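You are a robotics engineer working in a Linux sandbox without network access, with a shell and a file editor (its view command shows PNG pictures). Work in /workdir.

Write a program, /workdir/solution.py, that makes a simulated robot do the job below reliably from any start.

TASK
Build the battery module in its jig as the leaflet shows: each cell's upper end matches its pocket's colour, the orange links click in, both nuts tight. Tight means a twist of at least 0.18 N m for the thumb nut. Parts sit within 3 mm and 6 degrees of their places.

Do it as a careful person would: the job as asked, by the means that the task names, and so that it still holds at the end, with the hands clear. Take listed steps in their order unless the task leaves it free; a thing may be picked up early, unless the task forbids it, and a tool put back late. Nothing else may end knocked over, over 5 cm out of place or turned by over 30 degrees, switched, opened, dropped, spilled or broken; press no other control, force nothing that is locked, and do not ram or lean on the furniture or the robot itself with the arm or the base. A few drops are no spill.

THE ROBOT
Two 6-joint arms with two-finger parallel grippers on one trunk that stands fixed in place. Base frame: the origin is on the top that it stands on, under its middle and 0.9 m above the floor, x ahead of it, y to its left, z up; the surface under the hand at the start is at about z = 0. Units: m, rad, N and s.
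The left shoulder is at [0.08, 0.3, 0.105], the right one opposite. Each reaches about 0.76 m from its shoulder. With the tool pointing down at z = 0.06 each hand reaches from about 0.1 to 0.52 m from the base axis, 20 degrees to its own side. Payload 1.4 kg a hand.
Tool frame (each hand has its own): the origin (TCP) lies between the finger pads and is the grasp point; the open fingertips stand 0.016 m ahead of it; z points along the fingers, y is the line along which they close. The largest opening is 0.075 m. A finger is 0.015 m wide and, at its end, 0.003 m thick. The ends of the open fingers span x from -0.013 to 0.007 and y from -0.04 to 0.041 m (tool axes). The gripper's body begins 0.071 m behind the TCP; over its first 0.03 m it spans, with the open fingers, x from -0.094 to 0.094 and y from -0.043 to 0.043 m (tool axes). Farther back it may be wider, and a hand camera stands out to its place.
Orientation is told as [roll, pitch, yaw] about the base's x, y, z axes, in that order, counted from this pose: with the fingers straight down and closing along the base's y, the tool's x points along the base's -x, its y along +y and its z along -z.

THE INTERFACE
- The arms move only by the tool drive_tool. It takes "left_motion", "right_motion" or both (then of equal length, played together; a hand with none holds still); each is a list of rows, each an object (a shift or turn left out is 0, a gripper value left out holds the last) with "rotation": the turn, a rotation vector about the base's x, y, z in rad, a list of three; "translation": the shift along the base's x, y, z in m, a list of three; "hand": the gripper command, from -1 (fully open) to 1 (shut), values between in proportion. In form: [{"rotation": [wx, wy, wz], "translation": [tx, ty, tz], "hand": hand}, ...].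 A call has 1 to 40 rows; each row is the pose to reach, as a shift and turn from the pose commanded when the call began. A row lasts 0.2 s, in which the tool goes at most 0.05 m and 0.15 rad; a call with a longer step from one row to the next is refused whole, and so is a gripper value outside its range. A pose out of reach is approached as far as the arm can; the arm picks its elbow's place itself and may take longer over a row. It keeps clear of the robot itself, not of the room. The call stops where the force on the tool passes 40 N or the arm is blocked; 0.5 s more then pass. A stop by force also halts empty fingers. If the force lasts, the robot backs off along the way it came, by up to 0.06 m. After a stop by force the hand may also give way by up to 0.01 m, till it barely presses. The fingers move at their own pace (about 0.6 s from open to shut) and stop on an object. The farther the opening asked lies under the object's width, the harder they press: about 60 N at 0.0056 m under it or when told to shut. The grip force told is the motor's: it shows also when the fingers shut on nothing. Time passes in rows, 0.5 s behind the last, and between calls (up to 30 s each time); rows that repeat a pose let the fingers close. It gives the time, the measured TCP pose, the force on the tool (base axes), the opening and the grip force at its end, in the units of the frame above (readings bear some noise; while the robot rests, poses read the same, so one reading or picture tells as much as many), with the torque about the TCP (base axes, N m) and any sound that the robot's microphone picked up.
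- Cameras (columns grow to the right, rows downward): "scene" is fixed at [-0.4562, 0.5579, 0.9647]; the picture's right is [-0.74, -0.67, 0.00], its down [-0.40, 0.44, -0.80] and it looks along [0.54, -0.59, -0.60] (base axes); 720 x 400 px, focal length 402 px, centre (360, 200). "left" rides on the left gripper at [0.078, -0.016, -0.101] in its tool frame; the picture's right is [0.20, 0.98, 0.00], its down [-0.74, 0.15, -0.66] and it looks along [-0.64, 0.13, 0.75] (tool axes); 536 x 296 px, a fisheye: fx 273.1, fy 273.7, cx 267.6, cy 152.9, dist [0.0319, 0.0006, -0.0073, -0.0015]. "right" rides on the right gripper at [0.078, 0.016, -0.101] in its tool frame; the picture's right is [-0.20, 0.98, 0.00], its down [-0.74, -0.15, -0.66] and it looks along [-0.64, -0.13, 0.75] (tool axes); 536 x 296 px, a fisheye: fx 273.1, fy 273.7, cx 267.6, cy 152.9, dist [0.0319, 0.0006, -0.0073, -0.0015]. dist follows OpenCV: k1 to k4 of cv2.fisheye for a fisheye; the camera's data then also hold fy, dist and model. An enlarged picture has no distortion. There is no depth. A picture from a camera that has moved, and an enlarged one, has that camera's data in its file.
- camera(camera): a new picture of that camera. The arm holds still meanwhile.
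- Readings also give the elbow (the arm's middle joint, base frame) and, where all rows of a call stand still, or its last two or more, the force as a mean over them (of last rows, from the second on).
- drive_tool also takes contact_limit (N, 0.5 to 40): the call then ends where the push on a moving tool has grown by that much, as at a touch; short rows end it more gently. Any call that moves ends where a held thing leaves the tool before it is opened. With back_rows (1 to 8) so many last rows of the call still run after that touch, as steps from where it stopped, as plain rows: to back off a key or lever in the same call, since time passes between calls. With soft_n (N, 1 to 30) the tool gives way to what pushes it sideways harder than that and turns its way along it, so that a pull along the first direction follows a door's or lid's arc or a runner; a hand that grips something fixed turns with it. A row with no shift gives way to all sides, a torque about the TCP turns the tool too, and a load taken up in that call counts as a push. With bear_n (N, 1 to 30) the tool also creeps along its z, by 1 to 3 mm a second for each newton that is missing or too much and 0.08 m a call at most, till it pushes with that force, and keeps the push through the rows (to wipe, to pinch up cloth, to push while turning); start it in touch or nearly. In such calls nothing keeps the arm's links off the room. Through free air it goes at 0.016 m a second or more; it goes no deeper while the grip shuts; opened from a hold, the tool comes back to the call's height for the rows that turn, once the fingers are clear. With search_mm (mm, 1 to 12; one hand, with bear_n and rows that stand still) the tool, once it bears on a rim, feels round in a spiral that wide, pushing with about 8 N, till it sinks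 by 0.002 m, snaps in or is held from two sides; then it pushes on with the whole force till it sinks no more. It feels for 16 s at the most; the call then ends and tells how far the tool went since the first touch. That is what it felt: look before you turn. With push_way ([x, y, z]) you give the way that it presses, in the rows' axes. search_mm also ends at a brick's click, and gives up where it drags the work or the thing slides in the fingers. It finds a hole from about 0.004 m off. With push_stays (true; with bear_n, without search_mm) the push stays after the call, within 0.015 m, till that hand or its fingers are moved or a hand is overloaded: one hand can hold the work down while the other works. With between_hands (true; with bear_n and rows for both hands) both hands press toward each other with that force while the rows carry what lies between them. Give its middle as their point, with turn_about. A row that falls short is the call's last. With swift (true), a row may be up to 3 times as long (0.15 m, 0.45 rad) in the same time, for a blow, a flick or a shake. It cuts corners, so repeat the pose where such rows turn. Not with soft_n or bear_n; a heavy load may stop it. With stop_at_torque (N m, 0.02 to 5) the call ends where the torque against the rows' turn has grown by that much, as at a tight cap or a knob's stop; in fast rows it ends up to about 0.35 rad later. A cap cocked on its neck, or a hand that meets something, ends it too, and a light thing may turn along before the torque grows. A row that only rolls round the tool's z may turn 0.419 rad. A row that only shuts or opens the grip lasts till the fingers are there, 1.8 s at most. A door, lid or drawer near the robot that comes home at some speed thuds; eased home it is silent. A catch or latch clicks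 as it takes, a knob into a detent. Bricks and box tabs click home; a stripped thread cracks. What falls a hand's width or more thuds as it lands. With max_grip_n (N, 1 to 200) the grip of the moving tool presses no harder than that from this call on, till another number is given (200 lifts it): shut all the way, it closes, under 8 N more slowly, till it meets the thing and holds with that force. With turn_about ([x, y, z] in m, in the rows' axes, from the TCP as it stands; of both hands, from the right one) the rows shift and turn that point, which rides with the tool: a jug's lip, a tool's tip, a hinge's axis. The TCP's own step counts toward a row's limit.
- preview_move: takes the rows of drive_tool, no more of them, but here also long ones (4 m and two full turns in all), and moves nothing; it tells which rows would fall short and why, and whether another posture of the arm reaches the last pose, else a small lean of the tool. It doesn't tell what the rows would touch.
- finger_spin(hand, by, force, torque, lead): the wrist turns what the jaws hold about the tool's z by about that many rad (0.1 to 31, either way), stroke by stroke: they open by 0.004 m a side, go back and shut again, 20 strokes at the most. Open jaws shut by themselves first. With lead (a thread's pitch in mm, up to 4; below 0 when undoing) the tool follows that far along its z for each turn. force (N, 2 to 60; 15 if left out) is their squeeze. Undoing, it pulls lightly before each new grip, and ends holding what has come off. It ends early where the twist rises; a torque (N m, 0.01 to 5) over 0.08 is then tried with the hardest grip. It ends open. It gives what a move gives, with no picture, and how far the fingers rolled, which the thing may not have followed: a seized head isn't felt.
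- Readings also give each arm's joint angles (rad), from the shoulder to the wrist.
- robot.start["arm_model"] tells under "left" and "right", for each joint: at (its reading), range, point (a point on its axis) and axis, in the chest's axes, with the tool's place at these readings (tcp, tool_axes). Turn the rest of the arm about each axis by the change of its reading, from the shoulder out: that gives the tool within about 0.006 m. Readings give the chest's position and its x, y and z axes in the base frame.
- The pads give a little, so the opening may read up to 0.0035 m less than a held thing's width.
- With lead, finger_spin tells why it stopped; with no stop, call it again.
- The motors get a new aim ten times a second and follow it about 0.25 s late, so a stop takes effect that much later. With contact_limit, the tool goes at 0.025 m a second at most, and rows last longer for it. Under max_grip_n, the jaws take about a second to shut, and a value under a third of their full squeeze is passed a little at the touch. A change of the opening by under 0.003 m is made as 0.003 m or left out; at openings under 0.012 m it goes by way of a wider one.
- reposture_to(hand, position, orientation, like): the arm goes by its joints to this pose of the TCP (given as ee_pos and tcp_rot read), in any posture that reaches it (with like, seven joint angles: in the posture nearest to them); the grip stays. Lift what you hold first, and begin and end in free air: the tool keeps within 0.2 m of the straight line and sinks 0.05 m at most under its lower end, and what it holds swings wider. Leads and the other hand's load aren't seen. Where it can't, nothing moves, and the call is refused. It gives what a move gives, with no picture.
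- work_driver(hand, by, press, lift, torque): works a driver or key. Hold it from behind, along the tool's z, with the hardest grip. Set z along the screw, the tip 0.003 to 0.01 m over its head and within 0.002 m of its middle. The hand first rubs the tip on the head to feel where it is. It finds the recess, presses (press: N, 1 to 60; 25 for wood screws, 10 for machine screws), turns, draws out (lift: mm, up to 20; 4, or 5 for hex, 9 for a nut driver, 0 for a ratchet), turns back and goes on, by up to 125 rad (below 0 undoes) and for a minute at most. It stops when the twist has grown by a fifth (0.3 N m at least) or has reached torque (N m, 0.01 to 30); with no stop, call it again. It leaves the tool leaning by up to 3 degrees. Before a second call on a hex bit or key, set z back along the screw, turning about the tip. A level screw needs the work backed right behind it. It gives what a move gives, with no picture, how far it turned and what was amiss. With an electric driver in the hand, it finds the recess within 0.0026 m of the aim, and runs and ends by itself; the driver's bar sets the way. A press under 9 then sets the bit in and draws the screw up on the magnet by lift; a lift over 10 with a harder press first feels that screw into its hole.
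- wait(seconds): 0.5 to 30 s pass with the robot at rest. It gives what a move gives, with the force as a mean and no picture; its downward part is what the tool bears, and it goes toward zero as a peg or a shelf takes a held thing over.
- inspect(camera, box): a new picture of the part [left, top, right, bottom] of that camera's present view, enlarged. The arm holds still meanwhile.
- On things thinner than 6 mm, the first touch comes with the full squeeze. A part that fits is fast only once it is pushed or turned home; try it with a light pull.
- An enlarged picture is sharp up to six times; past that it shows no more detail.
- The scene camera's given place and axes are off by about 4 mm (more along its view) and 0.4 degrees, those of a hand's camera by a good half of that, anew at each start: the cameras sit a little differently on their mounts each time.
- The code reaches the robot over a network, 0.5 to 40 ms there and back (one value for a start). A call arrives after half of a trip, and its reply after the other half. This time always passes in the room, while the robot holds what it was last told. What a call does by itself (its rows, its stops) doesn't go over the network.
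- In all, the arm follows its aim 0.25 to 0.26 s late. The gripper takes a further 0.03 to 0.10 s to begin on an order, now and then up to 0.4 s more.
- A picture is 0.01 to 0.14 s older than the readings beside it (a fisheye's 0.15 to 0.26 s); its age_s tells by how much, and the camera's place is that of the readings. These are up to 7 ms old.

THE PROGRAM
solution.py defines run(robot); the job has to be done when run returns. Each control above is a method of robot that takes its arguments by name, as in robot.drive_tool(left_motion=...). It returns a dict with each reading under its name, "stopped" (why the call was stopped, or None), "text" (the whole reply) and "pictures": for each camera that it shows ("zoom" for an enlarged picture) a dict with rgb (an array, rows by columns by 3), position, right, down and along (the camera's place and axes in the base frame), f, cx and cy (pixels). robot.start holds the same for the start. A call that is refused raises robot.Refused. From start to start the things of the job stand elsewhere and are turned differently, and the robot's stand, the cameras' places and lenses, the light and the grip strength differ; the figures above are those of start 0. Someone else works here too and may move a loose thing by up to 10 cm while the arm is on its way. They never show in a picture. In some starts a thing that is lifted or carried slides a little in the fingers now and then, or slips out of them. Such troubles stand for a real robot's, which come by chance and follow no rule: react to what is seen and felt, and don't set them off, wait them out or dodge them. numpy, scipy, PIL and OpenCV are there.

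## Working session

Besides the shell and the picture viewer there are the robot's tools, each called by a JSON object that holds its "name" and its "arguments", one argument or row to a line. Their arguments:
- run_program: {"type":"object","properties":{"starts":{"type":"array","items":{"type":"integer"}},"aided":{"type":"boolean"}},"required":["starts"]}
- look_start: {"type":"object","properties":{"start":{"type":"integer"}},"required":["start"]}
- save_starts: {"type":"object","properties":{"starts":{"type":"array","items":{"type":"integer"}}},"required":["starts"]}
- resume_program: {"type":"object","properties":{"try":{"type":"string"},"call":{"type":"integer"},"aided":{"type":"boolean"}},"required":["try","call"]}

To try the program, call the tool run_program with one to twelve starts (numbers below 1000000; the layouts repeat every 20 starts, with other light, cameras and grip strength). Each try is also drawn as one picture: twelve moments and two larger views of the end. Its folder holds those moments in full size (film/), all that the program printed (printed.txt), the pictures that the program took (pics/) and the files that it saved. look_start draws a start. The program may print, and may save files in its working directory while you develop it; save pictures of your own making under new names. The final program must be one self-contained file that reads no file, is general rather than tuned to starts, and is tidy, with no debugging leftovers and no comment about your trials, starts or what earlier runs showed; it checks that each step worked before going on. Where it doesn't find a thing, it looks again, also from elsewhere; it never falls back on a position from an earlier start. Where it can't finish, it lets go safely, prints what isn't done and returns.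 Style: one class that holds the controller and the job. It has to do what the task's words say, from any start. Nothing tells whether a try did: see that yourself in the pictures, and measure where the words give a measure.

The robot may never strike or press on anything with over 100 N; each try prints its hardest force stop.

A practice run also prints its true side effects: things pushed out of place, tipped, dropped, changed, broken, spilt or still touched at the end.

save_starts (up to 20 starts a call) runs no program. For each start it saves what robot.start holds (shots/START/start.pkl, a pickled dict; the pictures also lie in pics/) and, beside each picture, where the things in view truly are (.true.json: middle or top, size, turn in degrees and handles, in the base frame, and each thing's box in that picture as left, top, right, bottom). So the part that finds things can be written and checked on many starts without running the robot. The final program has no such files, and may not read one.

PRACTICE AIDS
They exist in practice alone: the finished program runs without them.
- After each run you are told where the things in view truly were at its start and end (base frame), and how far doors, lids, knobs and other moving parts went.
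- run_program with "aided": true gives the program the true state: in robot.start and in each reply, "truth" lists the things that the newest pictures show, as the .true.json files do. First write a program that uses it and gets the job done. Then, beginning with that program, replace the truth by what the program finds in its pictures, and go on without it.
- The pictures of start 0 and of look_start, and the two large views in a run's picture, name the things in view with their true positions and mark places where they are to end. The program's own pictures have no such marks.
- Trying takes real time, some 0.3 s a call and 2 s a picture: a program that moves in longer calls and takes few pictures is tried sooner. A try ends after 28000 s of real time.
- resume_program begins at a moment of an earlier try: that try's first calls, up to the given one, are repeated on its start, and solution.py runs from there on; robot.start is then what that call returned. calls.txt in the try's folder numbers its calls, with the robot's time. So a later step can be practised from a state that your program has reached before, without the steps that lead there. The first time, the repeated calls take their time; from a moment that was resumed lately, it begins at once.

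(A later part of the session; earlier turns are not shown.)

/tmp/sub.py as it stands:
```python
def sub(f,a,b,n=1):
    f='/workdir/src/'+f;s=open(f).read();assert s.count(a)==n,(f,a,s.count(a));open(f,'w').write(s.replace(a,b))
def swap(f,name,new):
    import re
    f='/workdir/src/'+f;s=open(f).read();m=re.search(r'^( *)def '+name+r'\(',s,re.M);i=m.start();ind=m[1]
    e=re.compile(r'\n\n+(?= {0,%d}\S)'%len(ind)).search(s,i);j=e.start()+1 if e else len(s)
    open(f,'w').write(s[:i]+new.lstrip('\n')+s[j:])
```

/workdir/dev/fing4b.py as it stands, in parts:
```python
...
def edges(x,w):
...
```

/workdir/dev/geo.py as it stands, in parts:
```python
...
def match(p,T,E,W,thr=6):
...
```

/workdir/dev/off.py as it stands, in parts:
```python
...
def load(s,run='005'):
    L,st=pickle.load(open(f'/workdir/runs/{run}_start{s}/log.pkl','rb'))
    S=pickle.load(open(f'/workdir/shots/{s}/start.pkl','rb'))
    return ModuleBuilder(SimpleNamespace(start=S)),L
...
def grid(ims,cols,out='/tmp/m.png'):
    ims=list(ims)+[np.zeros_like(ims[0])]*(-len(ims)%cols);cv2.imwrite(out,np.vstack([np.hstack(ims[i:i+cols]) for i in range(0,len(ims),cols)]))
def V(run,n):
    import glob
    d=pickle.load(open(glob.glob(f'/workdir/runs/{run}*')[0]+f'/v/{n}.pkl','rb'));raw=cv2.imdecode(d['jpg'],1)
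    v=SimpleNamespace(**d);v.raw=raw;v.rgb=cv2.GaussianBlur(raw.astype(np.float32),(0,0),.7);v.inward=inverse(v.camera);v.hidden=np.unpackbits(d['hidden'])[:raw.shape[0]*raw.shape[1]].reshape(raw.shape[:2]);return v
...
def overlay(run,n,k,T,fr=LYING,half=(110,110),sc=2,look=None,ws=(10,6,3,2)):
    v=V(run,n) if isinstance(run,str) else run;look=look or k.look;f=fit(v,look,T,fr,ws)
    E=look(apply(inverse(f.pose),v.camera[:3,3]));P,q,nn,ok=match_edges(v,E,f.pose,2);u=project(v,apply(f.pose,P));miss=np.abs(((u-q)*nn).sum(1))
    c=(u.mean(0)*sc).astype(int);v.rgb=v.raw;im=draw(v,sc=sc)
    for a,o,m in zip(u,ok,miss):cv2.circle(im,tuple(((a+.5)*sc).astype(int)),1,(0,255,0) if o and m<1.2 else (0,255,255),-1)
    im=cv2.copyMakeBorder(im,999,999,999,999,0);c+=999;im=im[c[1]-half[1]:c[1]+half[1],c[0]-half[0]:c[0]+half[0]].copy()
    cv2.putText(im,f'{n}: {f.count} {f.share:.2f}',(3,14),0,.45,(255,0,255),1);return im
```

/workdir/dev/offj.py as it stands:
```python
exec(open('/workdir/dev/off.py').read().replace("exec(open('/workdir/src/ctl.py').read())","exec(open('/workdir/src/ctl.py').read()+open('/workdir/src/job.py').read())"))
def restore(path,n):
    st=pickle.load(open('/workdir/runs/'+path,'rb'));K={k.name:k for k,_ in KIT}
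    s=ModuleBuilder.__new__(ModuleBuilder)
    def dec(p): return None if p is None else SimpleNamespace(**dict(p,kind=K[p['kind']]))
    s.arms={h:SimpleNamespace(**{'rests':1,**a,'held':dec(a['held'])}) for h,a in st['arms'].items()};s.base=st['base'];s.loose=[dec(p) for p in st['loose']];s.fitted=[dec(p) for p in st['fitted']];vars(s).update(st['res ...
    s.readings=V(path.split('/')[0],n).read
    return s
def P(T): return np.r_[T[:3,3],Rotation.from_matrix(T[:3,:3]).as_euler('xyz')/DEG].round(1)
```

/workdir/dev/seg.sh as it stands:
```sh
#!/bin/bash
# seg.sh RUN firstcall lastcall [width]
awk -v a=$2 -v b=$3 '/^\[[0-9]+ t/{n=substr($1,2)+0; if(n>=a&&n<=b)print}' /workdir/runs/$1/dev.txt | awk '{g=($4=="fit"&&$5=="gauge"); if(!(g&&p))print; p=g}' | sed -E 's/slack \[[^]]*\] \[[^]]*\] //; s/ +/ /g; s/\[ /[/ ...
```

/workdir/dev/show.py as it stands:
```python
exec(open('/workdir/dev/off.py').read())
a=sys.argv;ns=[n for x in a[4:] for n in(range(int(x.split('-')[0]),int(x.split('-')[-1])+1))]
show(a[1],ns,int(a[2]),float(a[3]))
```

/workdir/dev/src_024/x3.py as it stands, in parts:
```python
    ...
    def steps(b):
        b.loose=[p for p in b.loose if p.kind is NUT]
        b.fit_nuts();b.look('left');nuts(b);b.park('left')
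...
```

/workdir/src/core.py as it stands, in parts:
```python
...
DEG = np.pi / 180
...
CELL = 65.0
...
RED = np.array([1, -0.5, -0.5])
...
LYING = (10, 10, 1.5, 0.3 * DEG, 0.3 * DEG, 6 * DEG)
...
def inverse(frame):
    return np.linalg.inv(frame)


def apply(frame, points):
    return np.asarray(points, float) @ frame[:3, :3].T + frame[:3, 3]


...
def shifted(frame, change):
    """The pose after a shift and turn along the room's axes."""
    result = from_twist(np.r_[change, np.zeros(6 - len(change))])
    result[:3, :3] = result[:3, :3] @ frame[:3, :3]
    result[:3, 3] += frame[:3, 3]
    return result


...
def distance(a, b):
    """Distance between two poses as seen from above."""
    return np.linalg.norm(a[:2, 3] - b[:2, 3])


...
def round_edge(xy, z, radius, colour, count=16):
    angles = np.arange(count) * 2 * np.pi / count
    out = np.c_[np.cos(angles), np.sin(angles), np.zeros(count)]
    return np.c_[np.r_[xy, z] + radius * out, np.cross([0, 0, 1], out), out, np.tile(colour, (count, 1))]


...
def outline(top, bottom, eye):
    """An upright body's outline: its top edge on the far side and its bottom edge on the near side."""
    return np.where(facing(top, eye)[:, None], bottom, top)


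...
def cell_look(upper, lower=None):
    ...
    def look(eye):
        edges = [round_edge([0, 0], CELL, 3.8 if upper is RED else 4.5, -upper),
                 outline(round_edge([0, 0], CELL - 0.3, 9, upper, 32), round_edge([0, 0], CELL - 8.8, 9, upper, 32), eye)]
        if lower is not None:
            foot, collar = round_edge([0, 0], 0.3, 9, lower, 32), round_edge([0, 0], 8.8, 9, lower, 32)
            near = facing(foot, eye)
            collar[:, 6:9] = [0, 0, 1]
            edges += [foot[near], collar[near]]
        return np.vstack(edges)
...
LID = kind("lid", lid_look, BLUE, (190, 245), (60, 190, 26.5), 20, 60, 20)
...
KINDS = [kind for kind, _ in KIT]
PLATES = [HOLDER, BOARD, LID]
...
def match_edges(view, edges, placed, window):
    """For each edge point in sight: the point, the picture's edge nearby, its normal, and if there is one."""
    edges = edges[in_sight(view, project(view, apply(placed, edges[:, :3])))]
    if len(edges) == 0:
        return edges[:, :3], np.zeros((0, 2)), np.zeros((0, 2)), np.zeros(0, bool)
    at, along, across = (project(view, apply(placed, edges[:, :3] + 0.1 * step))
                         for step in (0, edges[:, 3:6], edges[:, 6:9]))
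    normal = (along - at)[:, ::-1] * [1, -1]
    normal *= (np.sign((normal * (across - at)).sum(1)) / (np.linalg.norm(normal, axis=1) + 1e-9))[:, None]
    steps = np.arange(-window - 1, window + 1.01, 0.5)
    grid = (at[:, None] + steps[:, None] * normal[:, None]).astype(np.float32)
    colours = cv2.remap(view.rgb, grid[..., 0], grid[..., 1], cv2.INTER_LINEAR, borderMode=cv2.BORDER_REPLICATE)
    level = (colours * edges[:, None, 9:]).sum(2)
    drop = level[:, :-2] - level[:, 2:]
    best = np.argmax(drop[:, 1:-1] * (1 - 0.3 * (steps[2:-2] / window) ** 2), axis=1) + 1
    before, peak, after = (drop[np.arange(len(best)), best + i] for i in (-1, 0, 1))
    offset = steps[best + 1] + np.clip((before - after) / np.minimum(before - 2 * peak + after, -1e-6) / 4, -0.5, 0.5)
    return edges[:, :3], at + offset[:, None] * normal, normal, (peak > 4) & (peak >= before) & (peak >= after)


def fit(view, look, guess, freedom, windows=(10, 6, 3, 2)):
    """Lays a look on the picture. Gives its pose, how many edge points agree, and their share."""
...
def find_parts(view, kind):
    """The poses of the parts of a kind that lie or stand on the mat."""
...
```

View /tmp/m.png

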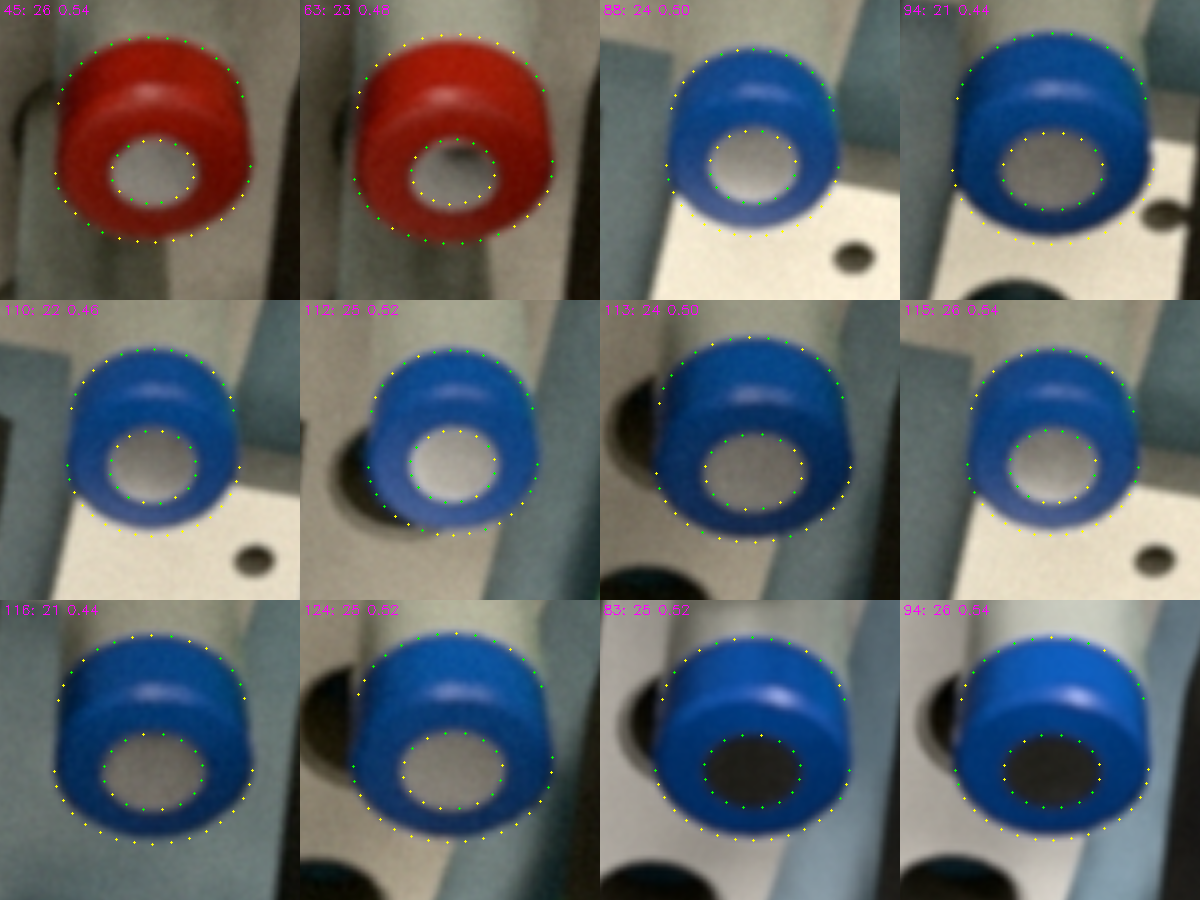

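```bash
cd /workdir; cat > /tmp/e2.py <<'E'
exec(open('/tmp/sub.py').read())
sub('core.py','''    best = np.argmax(drop[:, 1:-1] * (1 - 0.3 * (steps[2:-2] / window) ** 2), axis=1) + 1
''','''    crests = (drop[:, 1:-1] >= drop[:, :-2]) & (drop[:, 1:-1] >= drop[:, 2:])
    best = np.argmax(crests * drop[:, 1:-1] * (1 - 0.3 * (steps[2:-2] / window) ** 2), axis=1) + 1
''')
sub('core.py','round_edge([0, 0], CELL, 3.8 if upper is RED else 4.5, -upper)','round_edge([0, 0], CELL, 3.9 if upper is RED else 4.6, -upper)')
sub('core.py','outline(round_edge([0, 0], CELL - 0.3, 9, upper, 32), round_edge([0, 0], CELL - 8.8, 9, upper, 32), eye)','outline(round_edge([0, 0], CELL - 0.5, 8.9, upper, 32), round_edge([0, 0], CELL - 8.8, 8.9, upper, 32), eye)')
E
python3 /tmp/e2.py; cat > dev/shares.py <<'E'
exec(open('/workdir/dev/offj.py').read())
import glob,re
def kabsch(A,B):
    a,b=A.mean(0),B.mean(0);R=Rotation.align_vectors(B-b,A-a)[0].as_matrix();T=np.eye(4);T[:3,:3]=R;T[:3,3]=b-R@a;return T
def recover(Pt,who,v):
    for k in KINDS:
        look=k.held_look if who=='gauge' else k.look
        E=look(np.array([0,90,150.]))[:,:3]
        m={'link':20,'red cell':16,'blue cell':16,'thumb nut':32}.get(k.name)
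        if k.name.endswith('cell'):
            if not(len(Pt)>=48 and abs(np.linalg.norm(Pt[0]-Pt[8])-np.linalg.norm(E[0]-E[8]))<.5):continue
        elif len(Pt)!=len(E): continue
        sl=slice(92,None) if k is LID else slice(0,m)
        T=kabsch(E[sl],Pt[sl])
        if np.abs(apply(T,E[sl])-Pt[sl]).max()<.6: return k,look,T
rng=np.random.default_rng(0);R={};low=[]
for d in sorted(glob.glob('/workdir/runs/'+sys.argv[1]+'*')):
    fits,_=pickle.load(open(d+'/fits.pkl','rb'));run=d.split('/')[-1];seen=set()
    for n,who,Pt in fits:
        if who not in('track','gauge') or (n,who) in seen: continue
        seen.add((n,who));v=V(run,n);r=recover(Pt.astype(float),who,v)
        if not r: print('?',n,who,len(Pt));continue
        k,look,T=r;fr=LYING if who=='track' else (2,2,1.5,3*DEG,3*DEG,.01 if k.round else 2*DEG)
        f=fit(v,look,T,fr);R.setdefault((who,k.name),[]).append(f.share)
        if f.share<.62: low.append((run,n,who,k.name,round(f.share,2),f.count))
        if who=='track':
            a=rng.uniform(0,7);g=fit(v,look,shifted(T,np.r_[np.cos(a),np.sin(a),0]*rng.uniform(8,20)),fr)
            if distance(g.pose,f.pose)>3: R.setdefault(('false',k.name),[]).append(g.share)
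for k in sorted(R): print(k,len(R[k]),np.percentile(R[k],[0,3,10,50,90,97,100]))
print(low)
E
python3 dev/shares.py 024
```

```text
('false', 'blue cell') 111 [0.   0.   0.   0.1  0.22 0.27 0.35]
('false', 'lid') 22 [0.04 0.05 0.06 0.22 0.59 0.61 0.62]
('false', 'link') 152 [0.   0.1  0.15 0.29 0.58 0.62 0.68]
('false', 'protection board') 14 [0.05 0.07 0.09 0.12 0.29 0.47 0.58]
('false', 'red cell') 107 [0.   0.   0.   0.13 0.24 0.33 0.42]
('false', 'thumb nut') 55 [0.   0.   0.   0.15 0.23 0.26 0.31]
('false', 'upper holder') 18 [0.01 0.03 0.05 0.1  0.26 0.3  0.33]
('gauge', 'blue cell') 32 [0.83 0.86 0.87 0.93 0.97 0.97 0.98]
('gauge', 'lid') 17 [0.72 0.74 0.78 0.89 0.93 0.94 0.94]
('gauge', 'link') 30 [0.84 0.86 0.88 0.92 0.97 0.98 1.  ]
('gauge', 'protection board') 20 [0.68 0.68 0.69 0.9  0.97 0.98 0.98]
('gauge', 'red cell') 34 [0.13 0.71 0.8  0.9  0.98 1.   1.  ]
('gauge', 'thumb nut') 13 [0.55 0.59 0.69 0.95 0.98 0.99 1.  ]
('gauge', 'upper holder') 24 [0.86 0.88 0.9  0.92 0.94 0.95 0.95]
('track', 'blue cell') 112 [0.83 0.96 0.98 1.   1.   1.   1.  ]
('track', 'lid') 22 [0.75 0.77 0.79 0.92 1.   1.   1.  ]
('track', 'link') 152 [0.   0.75 0.81 0.94 0.96 0.99 1.  ]
('track', 'protection board') 15 [0.72 0.73 0.74 0.88 0.97 0.99 1.  ]
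('track', 'red cell') 107 [0.88 0.9  0.94 1.   1.   1.   1.  ]
('track', 'thumb nut') 58 [0.   0.84 0.88 0.99 1.   1.   1.  ]
('track', 'upper holder') 19 [0.36 0.68 0.96 1.   1.   1.   1.  ]
[('024_start1', 35, 'gauge', 'red cell', 0.13, 8), ('024_start3', 94, 'track', 'link', 0.0, 0), ('024_start4', 187, 'gauge', 'thumb nut', 0.55, 31), ('024_start5', 139, 'track', 'upper holder', 0.36, 98), ('024_start7', 181, 'track', 'thumb nut', 0.0, 0)]
```

```bash
cd /workdir; dev/seg.sh 024_start1 104 121 170; grep -n "fit gauge" runs/024_start1/dev.txt | awk '$1~/\[115/' | cut -c1-120; python3 dev/show.py 024_start1 3 0.9 34 35 36; cp /tmp/m.png /tmp/a.png; python3 dev/show.py 024_start4 3 0.9 185 186 187; python3 -c "
import cv2,numpy as np
cv2.imwrite('/tmp/m.png',np.vstack([cv2.imread('/tmp/a.png'),cv2.imread('/tmp/m.png')]))"
```

```text
104 p34 l 4 [336.8 334.3 74.4] [0.4 -0.1 -90.6] F [-0.6, 0.0, 1.0] w 33.0 0.1 
105 p34 l 2 [334.8 333.4 70.7] [-0.1 0. -90.6] F [-0.3, 0.4, 2.2] w 33.0 0.2 
106 p35 fit track 33 0.69 d [0.7 -2.4 -1.1] [-0. -0. 0.4]
107 p35 l 2 [335.3 332.1 70.2] [-0.1 -0. -90.3] F [-0.3, 0.4, -0.5] w 33.0 0.1 
108 p35 l 2 [335.1 331.7 70.3] [-0.1 -0.1 -90.2] F [-0.3, -0.4, -0.7] w 33.0 0.1 
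109 p35 l 2 [335.7 331.7 70.2] [-0.1 -0.1 -90.2] F [-1.3, 0.0, 0.4] w 33.0 0.1 
110 p35 l 2 [336.4 331.4 71.1] [0. -0.1 -90.2] F [-0.9, 0.2, -0.2] w 17.2 28.3 {'max_grip_n': 30} 
111 p35 l 6 [336.4 331.4 98.8] [-0.5 -0. -90.1] F [0.4, 0.1, -0.9] w 16.9 27.3 
111 p35 << take True
111 p35 >> insert_cell
112 p35 l 4 [335.9 331.2 152.5] [-0.6 -0. -90.1] F [-1.8, 0.9, -2.3] w 16.9 26.8 
113 p35 l 10 [247.2 184.8 200.3] [7.8 -5.2 -90.2] F [-0.9, 1.3, -2.2] w 16.9 27.2 
114 p35 l 5 [247.9 185.2 156.6] [0.2 0.1 -89.7] F [-0.3, 0.3, -0.7] w 16.9 26.6 
115 p36 fit gauge 5 0.08 d [-0.2 -0.1 0.1] [0.3 0.3 0.]
115 p36 fit refine_base 89 0.64 d [-0.2 1.7 -0.3] [-0. 0. -0.2]
116 p36 l 3 [248.2 183.6 167.6] [0.7 -0.9 -89.8] F [0.2, 0.4, -1.4] w 16.9 26.2 
117 p37 fit gauge 33 0.5 d [0.2 -0.1 -0.3] [-0. -0. -0.]
117 p37 fit refine_base 102 0.69 d [0.2 0.4 0.3] [0. -0. 0.1]
118 p37 l 6 [249.1 182.8 112.2] [-0. -0.7 -89.9] F [0.7, -0.4, 0.7] w 16.9 26.3 
119 p37 l 2 [248.3 184.1 110.2] [-0.1 -0.6 -89.9] F [0.0, -0.7, -0.4] w 16.9 26.2 
120 p38 fit refine_base 71 0.66 d [0.1 -1. 0.2] [0. -0. -0.1]
121 p38 l 2 [248.3 183.2 110.8] [-0.1 -0.6 -89.9] F [-0.4, 1.7, -1.2] w 16.9 27.2 
156:[115 t150 p36]   fit gauge 5 0.08 d [-0.2 -0.1  0.1] [0.3 0.3 0. ]
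157:[115 t150 p36]   fit gauge 7 0.12 d [-0.7 -0.8  0.3] [-0.7  1.2 -0.3]
158:[115 t150 p36]   fit gauge 6 0.1 d [-0.3 -0.   0.1] [ 0.4  0.5 -0.1]
159:[115 t150 p36]   fit gauge 5 0.08 d [-0.2 -0.1  0.1] [0.3 0.3 0. ]
160:[115 t150 p36]   fit gauge 19 0.31 d [-1.7  1.3 -0.1] [1.5 1.1 0.1]
161:[115 t150 p36]   fit gauge 7 0.12 d [ 0.5 -0.9  0.1] [-1.  -0.8 -0.2]
162:[115 t150 p36]   fit gauge 0 0.0 d [0. 0. 0.] [0. 0. 0.]
163:[115 t150 p36]   fit gauge 6 0.1 d [-1.4  0.7 -0.3] [-0.6 -1.6  0.2]
164:[115 t150 p36]   fit gauge 19 0.31 d [-0.9  5.6 -1.1] [2.7 0.1 0. ]
165:[115 t150 p36]   fit gauge 17 0.28 d [-1.1 -0.7 -0. ] [-2.1 -2.3 -0.3]
166:[115 t150 p36]   fit gauge 8 0.13 d [1.2 0.8 0.1] [0.3 0.8 0.2]
167:[115 t150 p36]   fit gauge 13 0.22 d [-0.6  0.9 -0.4] [-1.6  0.3 -0.1]
168:[115 t150 p36]   fit gauge 19 0.3 d [-1.2  1.6 -0.4] [-1.7  0.7 -0.1]
169:[115 t150 p36]   fit gauge 38 0.58 d [-0.5  3.8 -0.9] [ 0.7 -0.   0. ]
170:[115 t150 p36]   fit gauge 32 0.48 d [-0.6 -3.1 -0.3] [-6.3 -0.2 -0. ]
171:[115 t150 p36]   fit gauge 12 0.18 d [-1.8  2.  -0.2] [-1.2  0.9  0.2]
```

View /tmp/m.png

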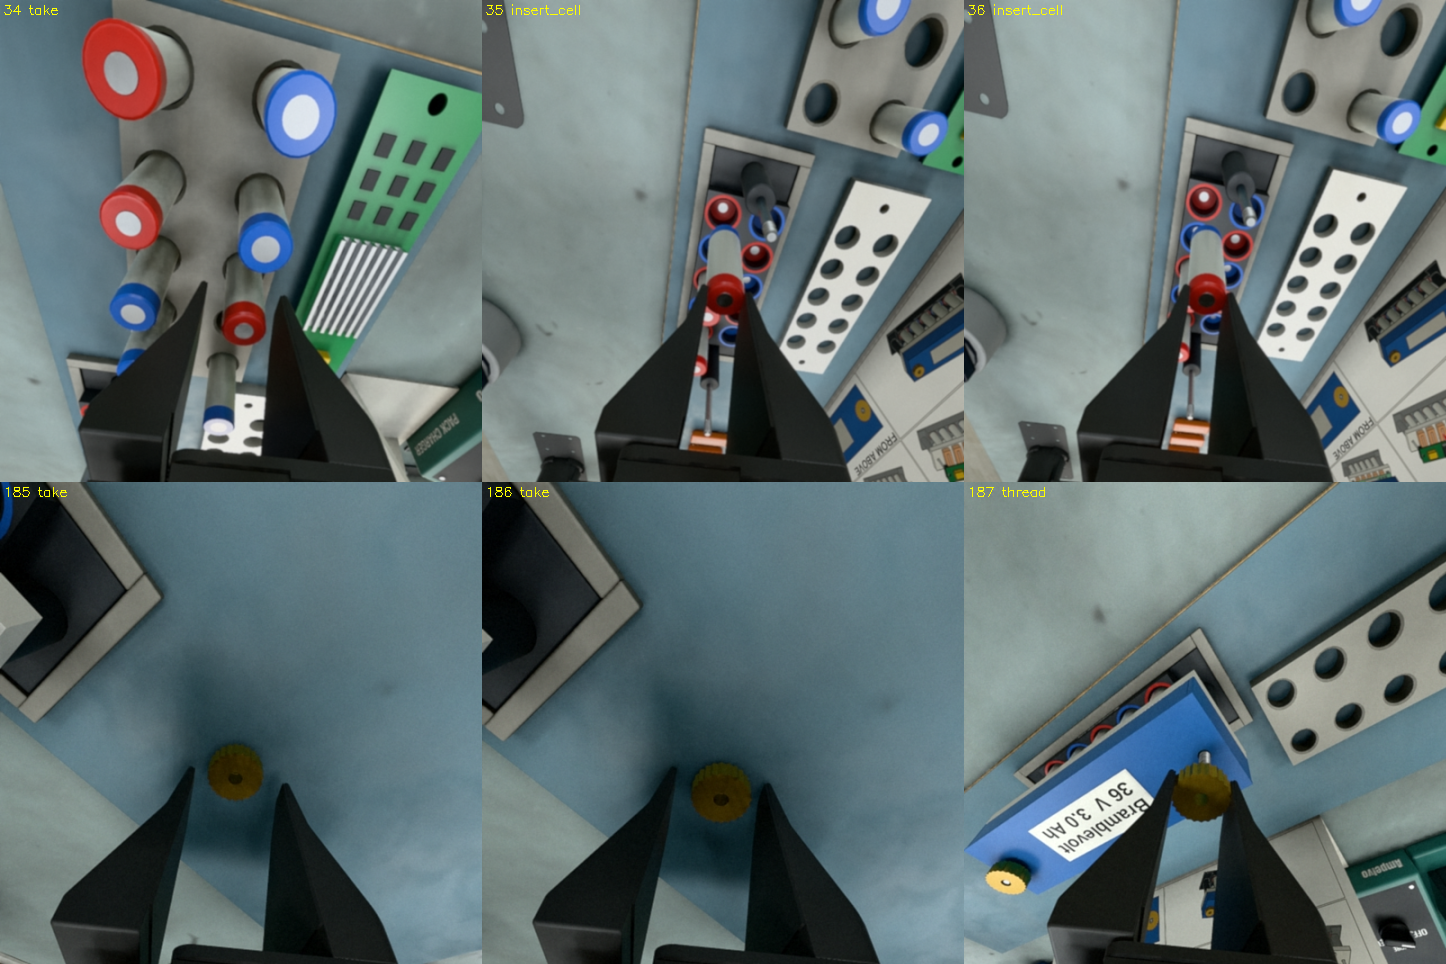

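```bash
cd /workdir; cat > /tmp/e3.py <<'E'
exec(open('/tmp/sub.py').read())
sub('core.py','''    return edges[:, :3], at + offset[:, None] * normal, normal, (peak > 4) & (peak >= before) & (peak >= after)
''','''    distinct = peak > np.clip(colours.mean((1, 2)) / 25, 1.5, 4)
    return edges[:, :3], at + offset[:, None] * normal, normal, distinct & (peak >= before) & (peak >= after)
''')
E
python3 /tmp/e3.py; python3 dev/shares.py 024; cat > /tmp/t5.py <<'E'
exec(open('/workdir/dev/offj.py').read())
import glob
# false positives and misses of the detector against the truth, on all wide survey and overhead views
K={'red cell':0}
for d in sorted(glob.glob('/workdir/runs/024*'))[:1]:
    run=d.split('/')[-1];v=V(run,14);print(v.tag,[t['name'] for t in v.truth]);print(v.truth[0])
E
python3 /tmp/t5.py
```

```text
('false', 'blue cell') 111 [0.   0.   0.   0.12 0.24 0.28 0.35]
('false', 'lid') 22 [0.04 0.05 0.08 0.23 0.61 0.64 0.65]
('false', 'link') 152 [0.   0.1  0.15 0.3  0.6  0.64 0.66]
('false', 'protection board') 14 [0.06 0.07 0.09 0.13 0.29 0.47 0.58]
('false', 'red cell') 107 [0.   0.   0.   0.15 0.29 0.37 0.47]
('false', 'thumb nut') 57 [0.   0.   0.08 0.16 0.27 0.29 0.29]
('false', 'upper holder') 18 [0.03 0.04 0.06 0.12 0.26 0.3  0.34]
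('gauge', 'blue cell') 32 [0.83 0.86 0.87 0.93 0.97 0.97 0.98]
('gauge', 'lid') 17 [0.73 0.75 0.79 0.89 0.93 0.94 0.94]
('gauge', 'link') 30 [0.84 0.86 0.88 0.92 0.97 0.98 1.  ]
('gauge', 'protection board') 20 [0.68 0.69 0.71 0.9  0.97 0.98 0.98]
('gauge', 'red cell') 34 [0.15 0.71 0.82 0.89 0.98 1.   1.  ]
('gauge', 'thumb nut') 13 [0.7  0.73 0.8  0.98 1.   1.   1.  ]
('gauge', 'upper holder') 24 [0.86 0.88 0.9  0.92 0.94 0.95 0.95]
('track', 'blue cell') 112 [0.83 0.96 0.98 1.   1.   1.   1.  ]
('track', 'lid') 22 [0.76 0.77 0.79 0.93 1.   1.   1.  ]
('track', 'link') 152 [0.   0.75 0.82 0.94 0.96 0.99 1.  ]
('track', 'protection board') 15 [0.72 0.73 0.75 0.89 0.97 0.99 1.  ]
('track', 'red cell') 107 [0.88 0.9  0.94 1.   1.   1.   1.  ]
('track', 'thumb nut') 58 [0.   0.86 0.9  1.   1.   1.   1.  ]
('track', 'upper holder') 19 [0.36 0.68 0.96 1.   1.   1.   1.  ]
[('024_start1', 35, 'gauge', 'red cell', 0.15, 9), ('024_start3', 94, 'track', 'link', 0.0, 0), ('024_start5', 139, 'track', 'upper holder', 0.36, 98), ('024_start7', 181, 'track', 'thumb nut', 0.0, 0)]
survey ['module cell', 'module cell', 'module cell', 'module cell', 'module cell', 'module cell', 'module cell', 'module cell', 'module cell', 'module cell', 'upper cell holder', 'protection board', 'module lid', 'cell link', 'cell link', 'cell link']
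{'name': 'module cell', 'centre': [0.284, 0.401, 0.045], 'size': [0.018, 0.018, 0.065], 'yaw': -90.0, 'tilt': 0, 'foot_top_z': [0.012, 0.077]}
```

```bash
cd /workdir; cat > dev/det.py <<'E'
exec(open('/workdir/dev/offj.py').read())
import glob,re
NM={'red cell':'module cell','blue cell':'module cell','upper holder':'upper cell holder','link':'cell link','protection board':'protection board','lid':'module lid','thumb nut':'thumb nut'}
R={};bad=[];t0=time.time();nv=0
for d in sorted(glob.glob('/workdir/runs/'+sys.argv[1]+'*')):
    run=d.split('/')[-1]
    ns=[int(m[1])-1 for l in open(d+'/dev.txt') if (m:=re.match(r'\[\d+ t\d+ p(\d+)\] noticed',l))]
    for n in ns[::int(sys.argv[2])]:
        v=V(run,n);nv+=1
        if not v.truth: continue
        for k in KINDS:
            tr=[np.array(t['centre'][:2])*1000 for t in v.truth if NM[k.name] in t['name']]
            for T in find_parts(v,k):
                x,y,_=apply(inverse(v.base),T[:3,3])
                if abs(x)<42 and abs(y)<108 or distance(T,v.camera)>220 or abs(T[0,3]-v.base[0,3])>210: continue
                f=fit(v,k.look,T,LYING,(3,2));e=min([np.linalg.norm(t-T[:2,3]) for t in tr]+[99])
                R.setdefault((k.name,e<12),[]).append(f.share)
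                if e>=12: bad.append((run,n,k.name,T[:3,3].round(),round(f.share,2),f.count,round(e)))
for k in sorted(R): print(k,len(R[k]),np.percentile(R[k],[0,3,10,50,100]))
for b in bad[:25]: print(b)
print((time.time()-t0)/nv)
E
python3 dev/det.py 024 1
```

```text
('blue cell', np.False_) 49 [0.52 0.94 0.95 1.   1.  ]
('blue cell', np.True_) 286 [0.83 0.92 0.96 1.   1.  ]
('lid', np.False_) 19 [0.56 0.57 0.74 1.   1.  ]
('lid', np.True_) 30 [0.97 0.98 1.   1.   1.  ]
('link', np.False_) 123 [0.56 0.63 0.74 0.89 1.  ]
('link', np.True_) 87 [0.58 0.61 0.68 0.81 1.  ]
('protection board', np.False_) 14 [0.62 0.69 0.8  0.89 0.96]
('protection board', np.True_) 68 [0.61 0.66 0.76 0.85 1.  ]
('red cell', np.False_) 27 [0.96 0.97 0.98 1.   1.  ]
('red cell', np.True_) 143 [0.88 0.9  0.94 1.   1.  ]
('thumb nut', False) 211 [0.56 0.76 0.81 0.92 1.  ]
('upper holder', np.False_) 5 [1. 1. 1. 1. 1.]
('upper holder', np.True_) 27 [0.99 0.99 1.   1.   1.  ]
('024_start1', 17, 'link', array([ 286., -246.,   11.]), 0.94, 75, 38)
('024_start1', 17, 'link', array([ 286., -283.,   12.]), 0.89, 71, 75)
('024_start1', 17, 'thumb nut', array([ 225., -186.,   12.]), 0.9, 57, 99)
('024_start1', 18, 'link', array([ 289., -285.,   11.]), 0.96, 77, 77)
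('024_start1', 18, 'link', array([ 289., -247.,   11.]), 0.89, 58, 39)
('024_start1', 19, 'thumb nut', array([ 231., -184.,   12.]), 0.96, 65, 99)
('024_start1', 19, 'thumb nut', array([ 231., -136.,   12.]), 0.94, 64, 99)
('024_start1', 100, 'thumb nut', array([ 231., -183.,   12.]), 0.87, 59, 99)
('024_start1', 100, 'thumb nut', array([ 231., -135.,   12.]), 0.79, 54, 99)
('024_start1', 103, 'thumb nut', array([ 231., -181.,   11.]), 0.99, 67, 99)
('024_start1', 103, 'thumb nut', array([ 230., -133.,   12.]), 0.91, 62, 99)
('024_start1', 104, 'thumb nut', array([ 231., -139.,   12.]), 0.97, 66, 99)
('024_start1', 109, 'link', array([ 293., -245.,   12.]), 0.75, 60, 38)
('024_start1', 109, 'thumb nut', array([ 231., -136.,   12.]), 0.9, 61, 99)
('024_start1', 109, 'thumb nut', array([ 231., -184.,   12.]), 0.79, 54, 99)
('024_start1', 112, 'thumb nut', array([ 230., -181.,   11.]), 0.99, 67, 99)
('024_start1', 112, 'thumb nut', array([ 230., -133.,   11.]), 0.91, 62, 99)
('024_start1', 113, 'thumb nut', array([ 231., -139.,   12.]), 0.91, 62, 99)
('024_start1', 118, 'link', array([ 292., -246.,   12.]), 0.79, 63, 38)
('024_start1', 118, 'link', array([ 292., -284.,   12.]), 0.75, 60, 76)
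('024_start1', 118, 'thumb nut', array([ 229., -137.,   12.]), 0.97, 60, 99)
('024_start1', 118, 'thumb nut', array([ 230., -184.,   12.]), 0.9, 61, 99)
('024_start1', 121, 'thumb nut', array([ 231., -181.,   11.]), 0.99, 67, 99)
('024_start1', 121, 'thumb nut', array([ 230., -133.,   12.]), 0.93, 63, 99)
('024_start1', 122, 'thumb nut', array([ 231., -139.,   12.]), 0.88, 60, 99)
0.24736289491116162
```

```bash
cd /workdir; cat > dev/det.py <<'E'
exec(open('/workdir/dev/offj.py').read())
import glob,re
R={};bad=[];ims=[]
for d in sorted(glob.glob('/workdir/runs/'+sys.argv[1]+'*')):
    run=d.split('/')[-1];D=[]
    ns=[int(m[1])-1 for l in open(d+'/dev.txt') if (m:=re.match(r'\[\d+ t\d+ p(\d+)\] noticed',l))]
    for n in ns:
        v=V(run,n)
        for k in KINDS:
            for T in find_parts(v,k):
                x,y,_=apply(inverse(v.base),T[:3,3])
                if abs(x)<42 and abs(y)<108 or distance(T,v.camera)>220 or abs(T[0,3]-v.base[0,3])>210: continue
                f=fit(v,k.look,T,LYING,(3,2));D.append((n,k,T,f))
    for n,k,T,f in D:
        ok=any(k is k2 and distance(T,T2)<11 and f2.share>.85 for _,k2,T2,f2 in D)
        R.setdefault((k.name,ok),[]).append(f.share)
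        if not ok:
            bad.append((run,n,k.name,T[:3,3].round(),round(f.share,2),f.count));ims.append(overlay(run,n,k,T,half=(120,120),sc=1.3 if k in PLATES else 2.5))
for k in sorted(R): print(k,len(R[k]),np.percentile(R[k],[0,3,10,50,100]))
for b in bad[:30]: print(b)
if ims: grid(ims[:30],6)
E
python3 dev/det.py 024
```

```text
('blue cell', False) 1 [0.52 0.52 0.52 0.52 0.52]
('blue cell', True) 334 [0.83 0.92 0.96 1.   1.  ]
('lid', False) 2 [0.56 0.56 0.56 0.57 0.58]
('lid', True) 47 [0.77 0.78 0.98 1.   1.  ]
('link', False) 19 [0.59 0.63 0.67 0.75 0.85]
('link', True) 191 [0.56 0.62 0.71 0.89 1.  ]
('protection board', True) 82 [0.61 0.66 0.77 0.85 1.  ]
('red cell', True) 170 [0.88 0.9  0.94 1.   1.  ]
('thumb nut', False) 4 [0.56 0.58 0.63 0.79 0.81]
('thumb nut', True) 207 [0.62 0.77 0.82 0.93 1.  ]
('upper holder', True) 32 [0.99 1.   1.   1.   1.  ]
('024_start1', 17, 'link', array([ 286., -209.,   11.]), 0.68, 54)
('024_start1', 19, 'link', array([ 293., -208.,   12.]), 0.74, 59)
('024_start1', 100, 'link', array([ 293., -207.,   12.]), 0.75, 60)
('024_start1', 103, 'link', array([ 293., -204.,   12.]), 0.79, 55)
('024_start1', 104, 'link', array([ 295., -213.,   13.]), 0.66, 53)
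('024_start1', 109, 'link', array([ 293., -207.,   12.]), 0.82, 66)
('024_start1', 112, 'link', array([ 293., -205.,   12.]), 0.76, 55)
('024_start1', 118, 'link', array([ 292., -208.,   12.]), 0.85, 68)
('024_start3', 89, 'thumb nut', array([ 445., -147.,   12.]), 0.56, 38)
('024_start4', 98, 'lid', array([ 369., -193.,    9.]), 0.56, 86)
('024_start5', 169, 'lid', array([ 388., -203.,    9.]), 0.58, 85)
('024_start6', 17, 'link', array([ 281., -182.,   11.]), 0.59, 47)
('024_start6', 19, 'link', array([ 285., -177.,   12.]), 0.76, 61)
('024_start6', 23, 'link', array([ 284., -176.,   12.]), 0.78, 62)
('024_start6', 24, 'link', array([ 284., -178.,   12.]), 0.71, 57)
('024_start6', 25, 'link', array([ 284., -180.,   11.]), 0.75, 60)
('024_start6', 45, 'blue cell', array([276., 230.,  12.]), 0.52, 25)
('024_start6', 107, 'link', array([ 285., -178.,   12.]), 0.84, 67)
('024_start6', 110, 'link', array([ 284., -175.,   11.]), 0.7, 56)
('024_start6', 111, 'link', array([ 285., -182.,   13.]), 0.79, 63)
('024_start6', 116, 'link', array([ 285., -178.,   12.]), 0.74, 59)
('024_start7', 19, 'link', array([ 278., -133.,   11.]), 0.75, 60)
('024_start7', 89, 'link', array([ 279., -134.,   12.]), 0.8, 64)
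('024_start7', 185, 'thumb nut', array([ 260., -172.,   12.]), 0.79, 45)
('024_start7', 187, 'thumb nut', array([ 268., -168.,   12.]), 0.81, 55)
('024_start7', 188, 'thumb nut', array([ 267., -168.,   12.]), 0.79, 54)
```

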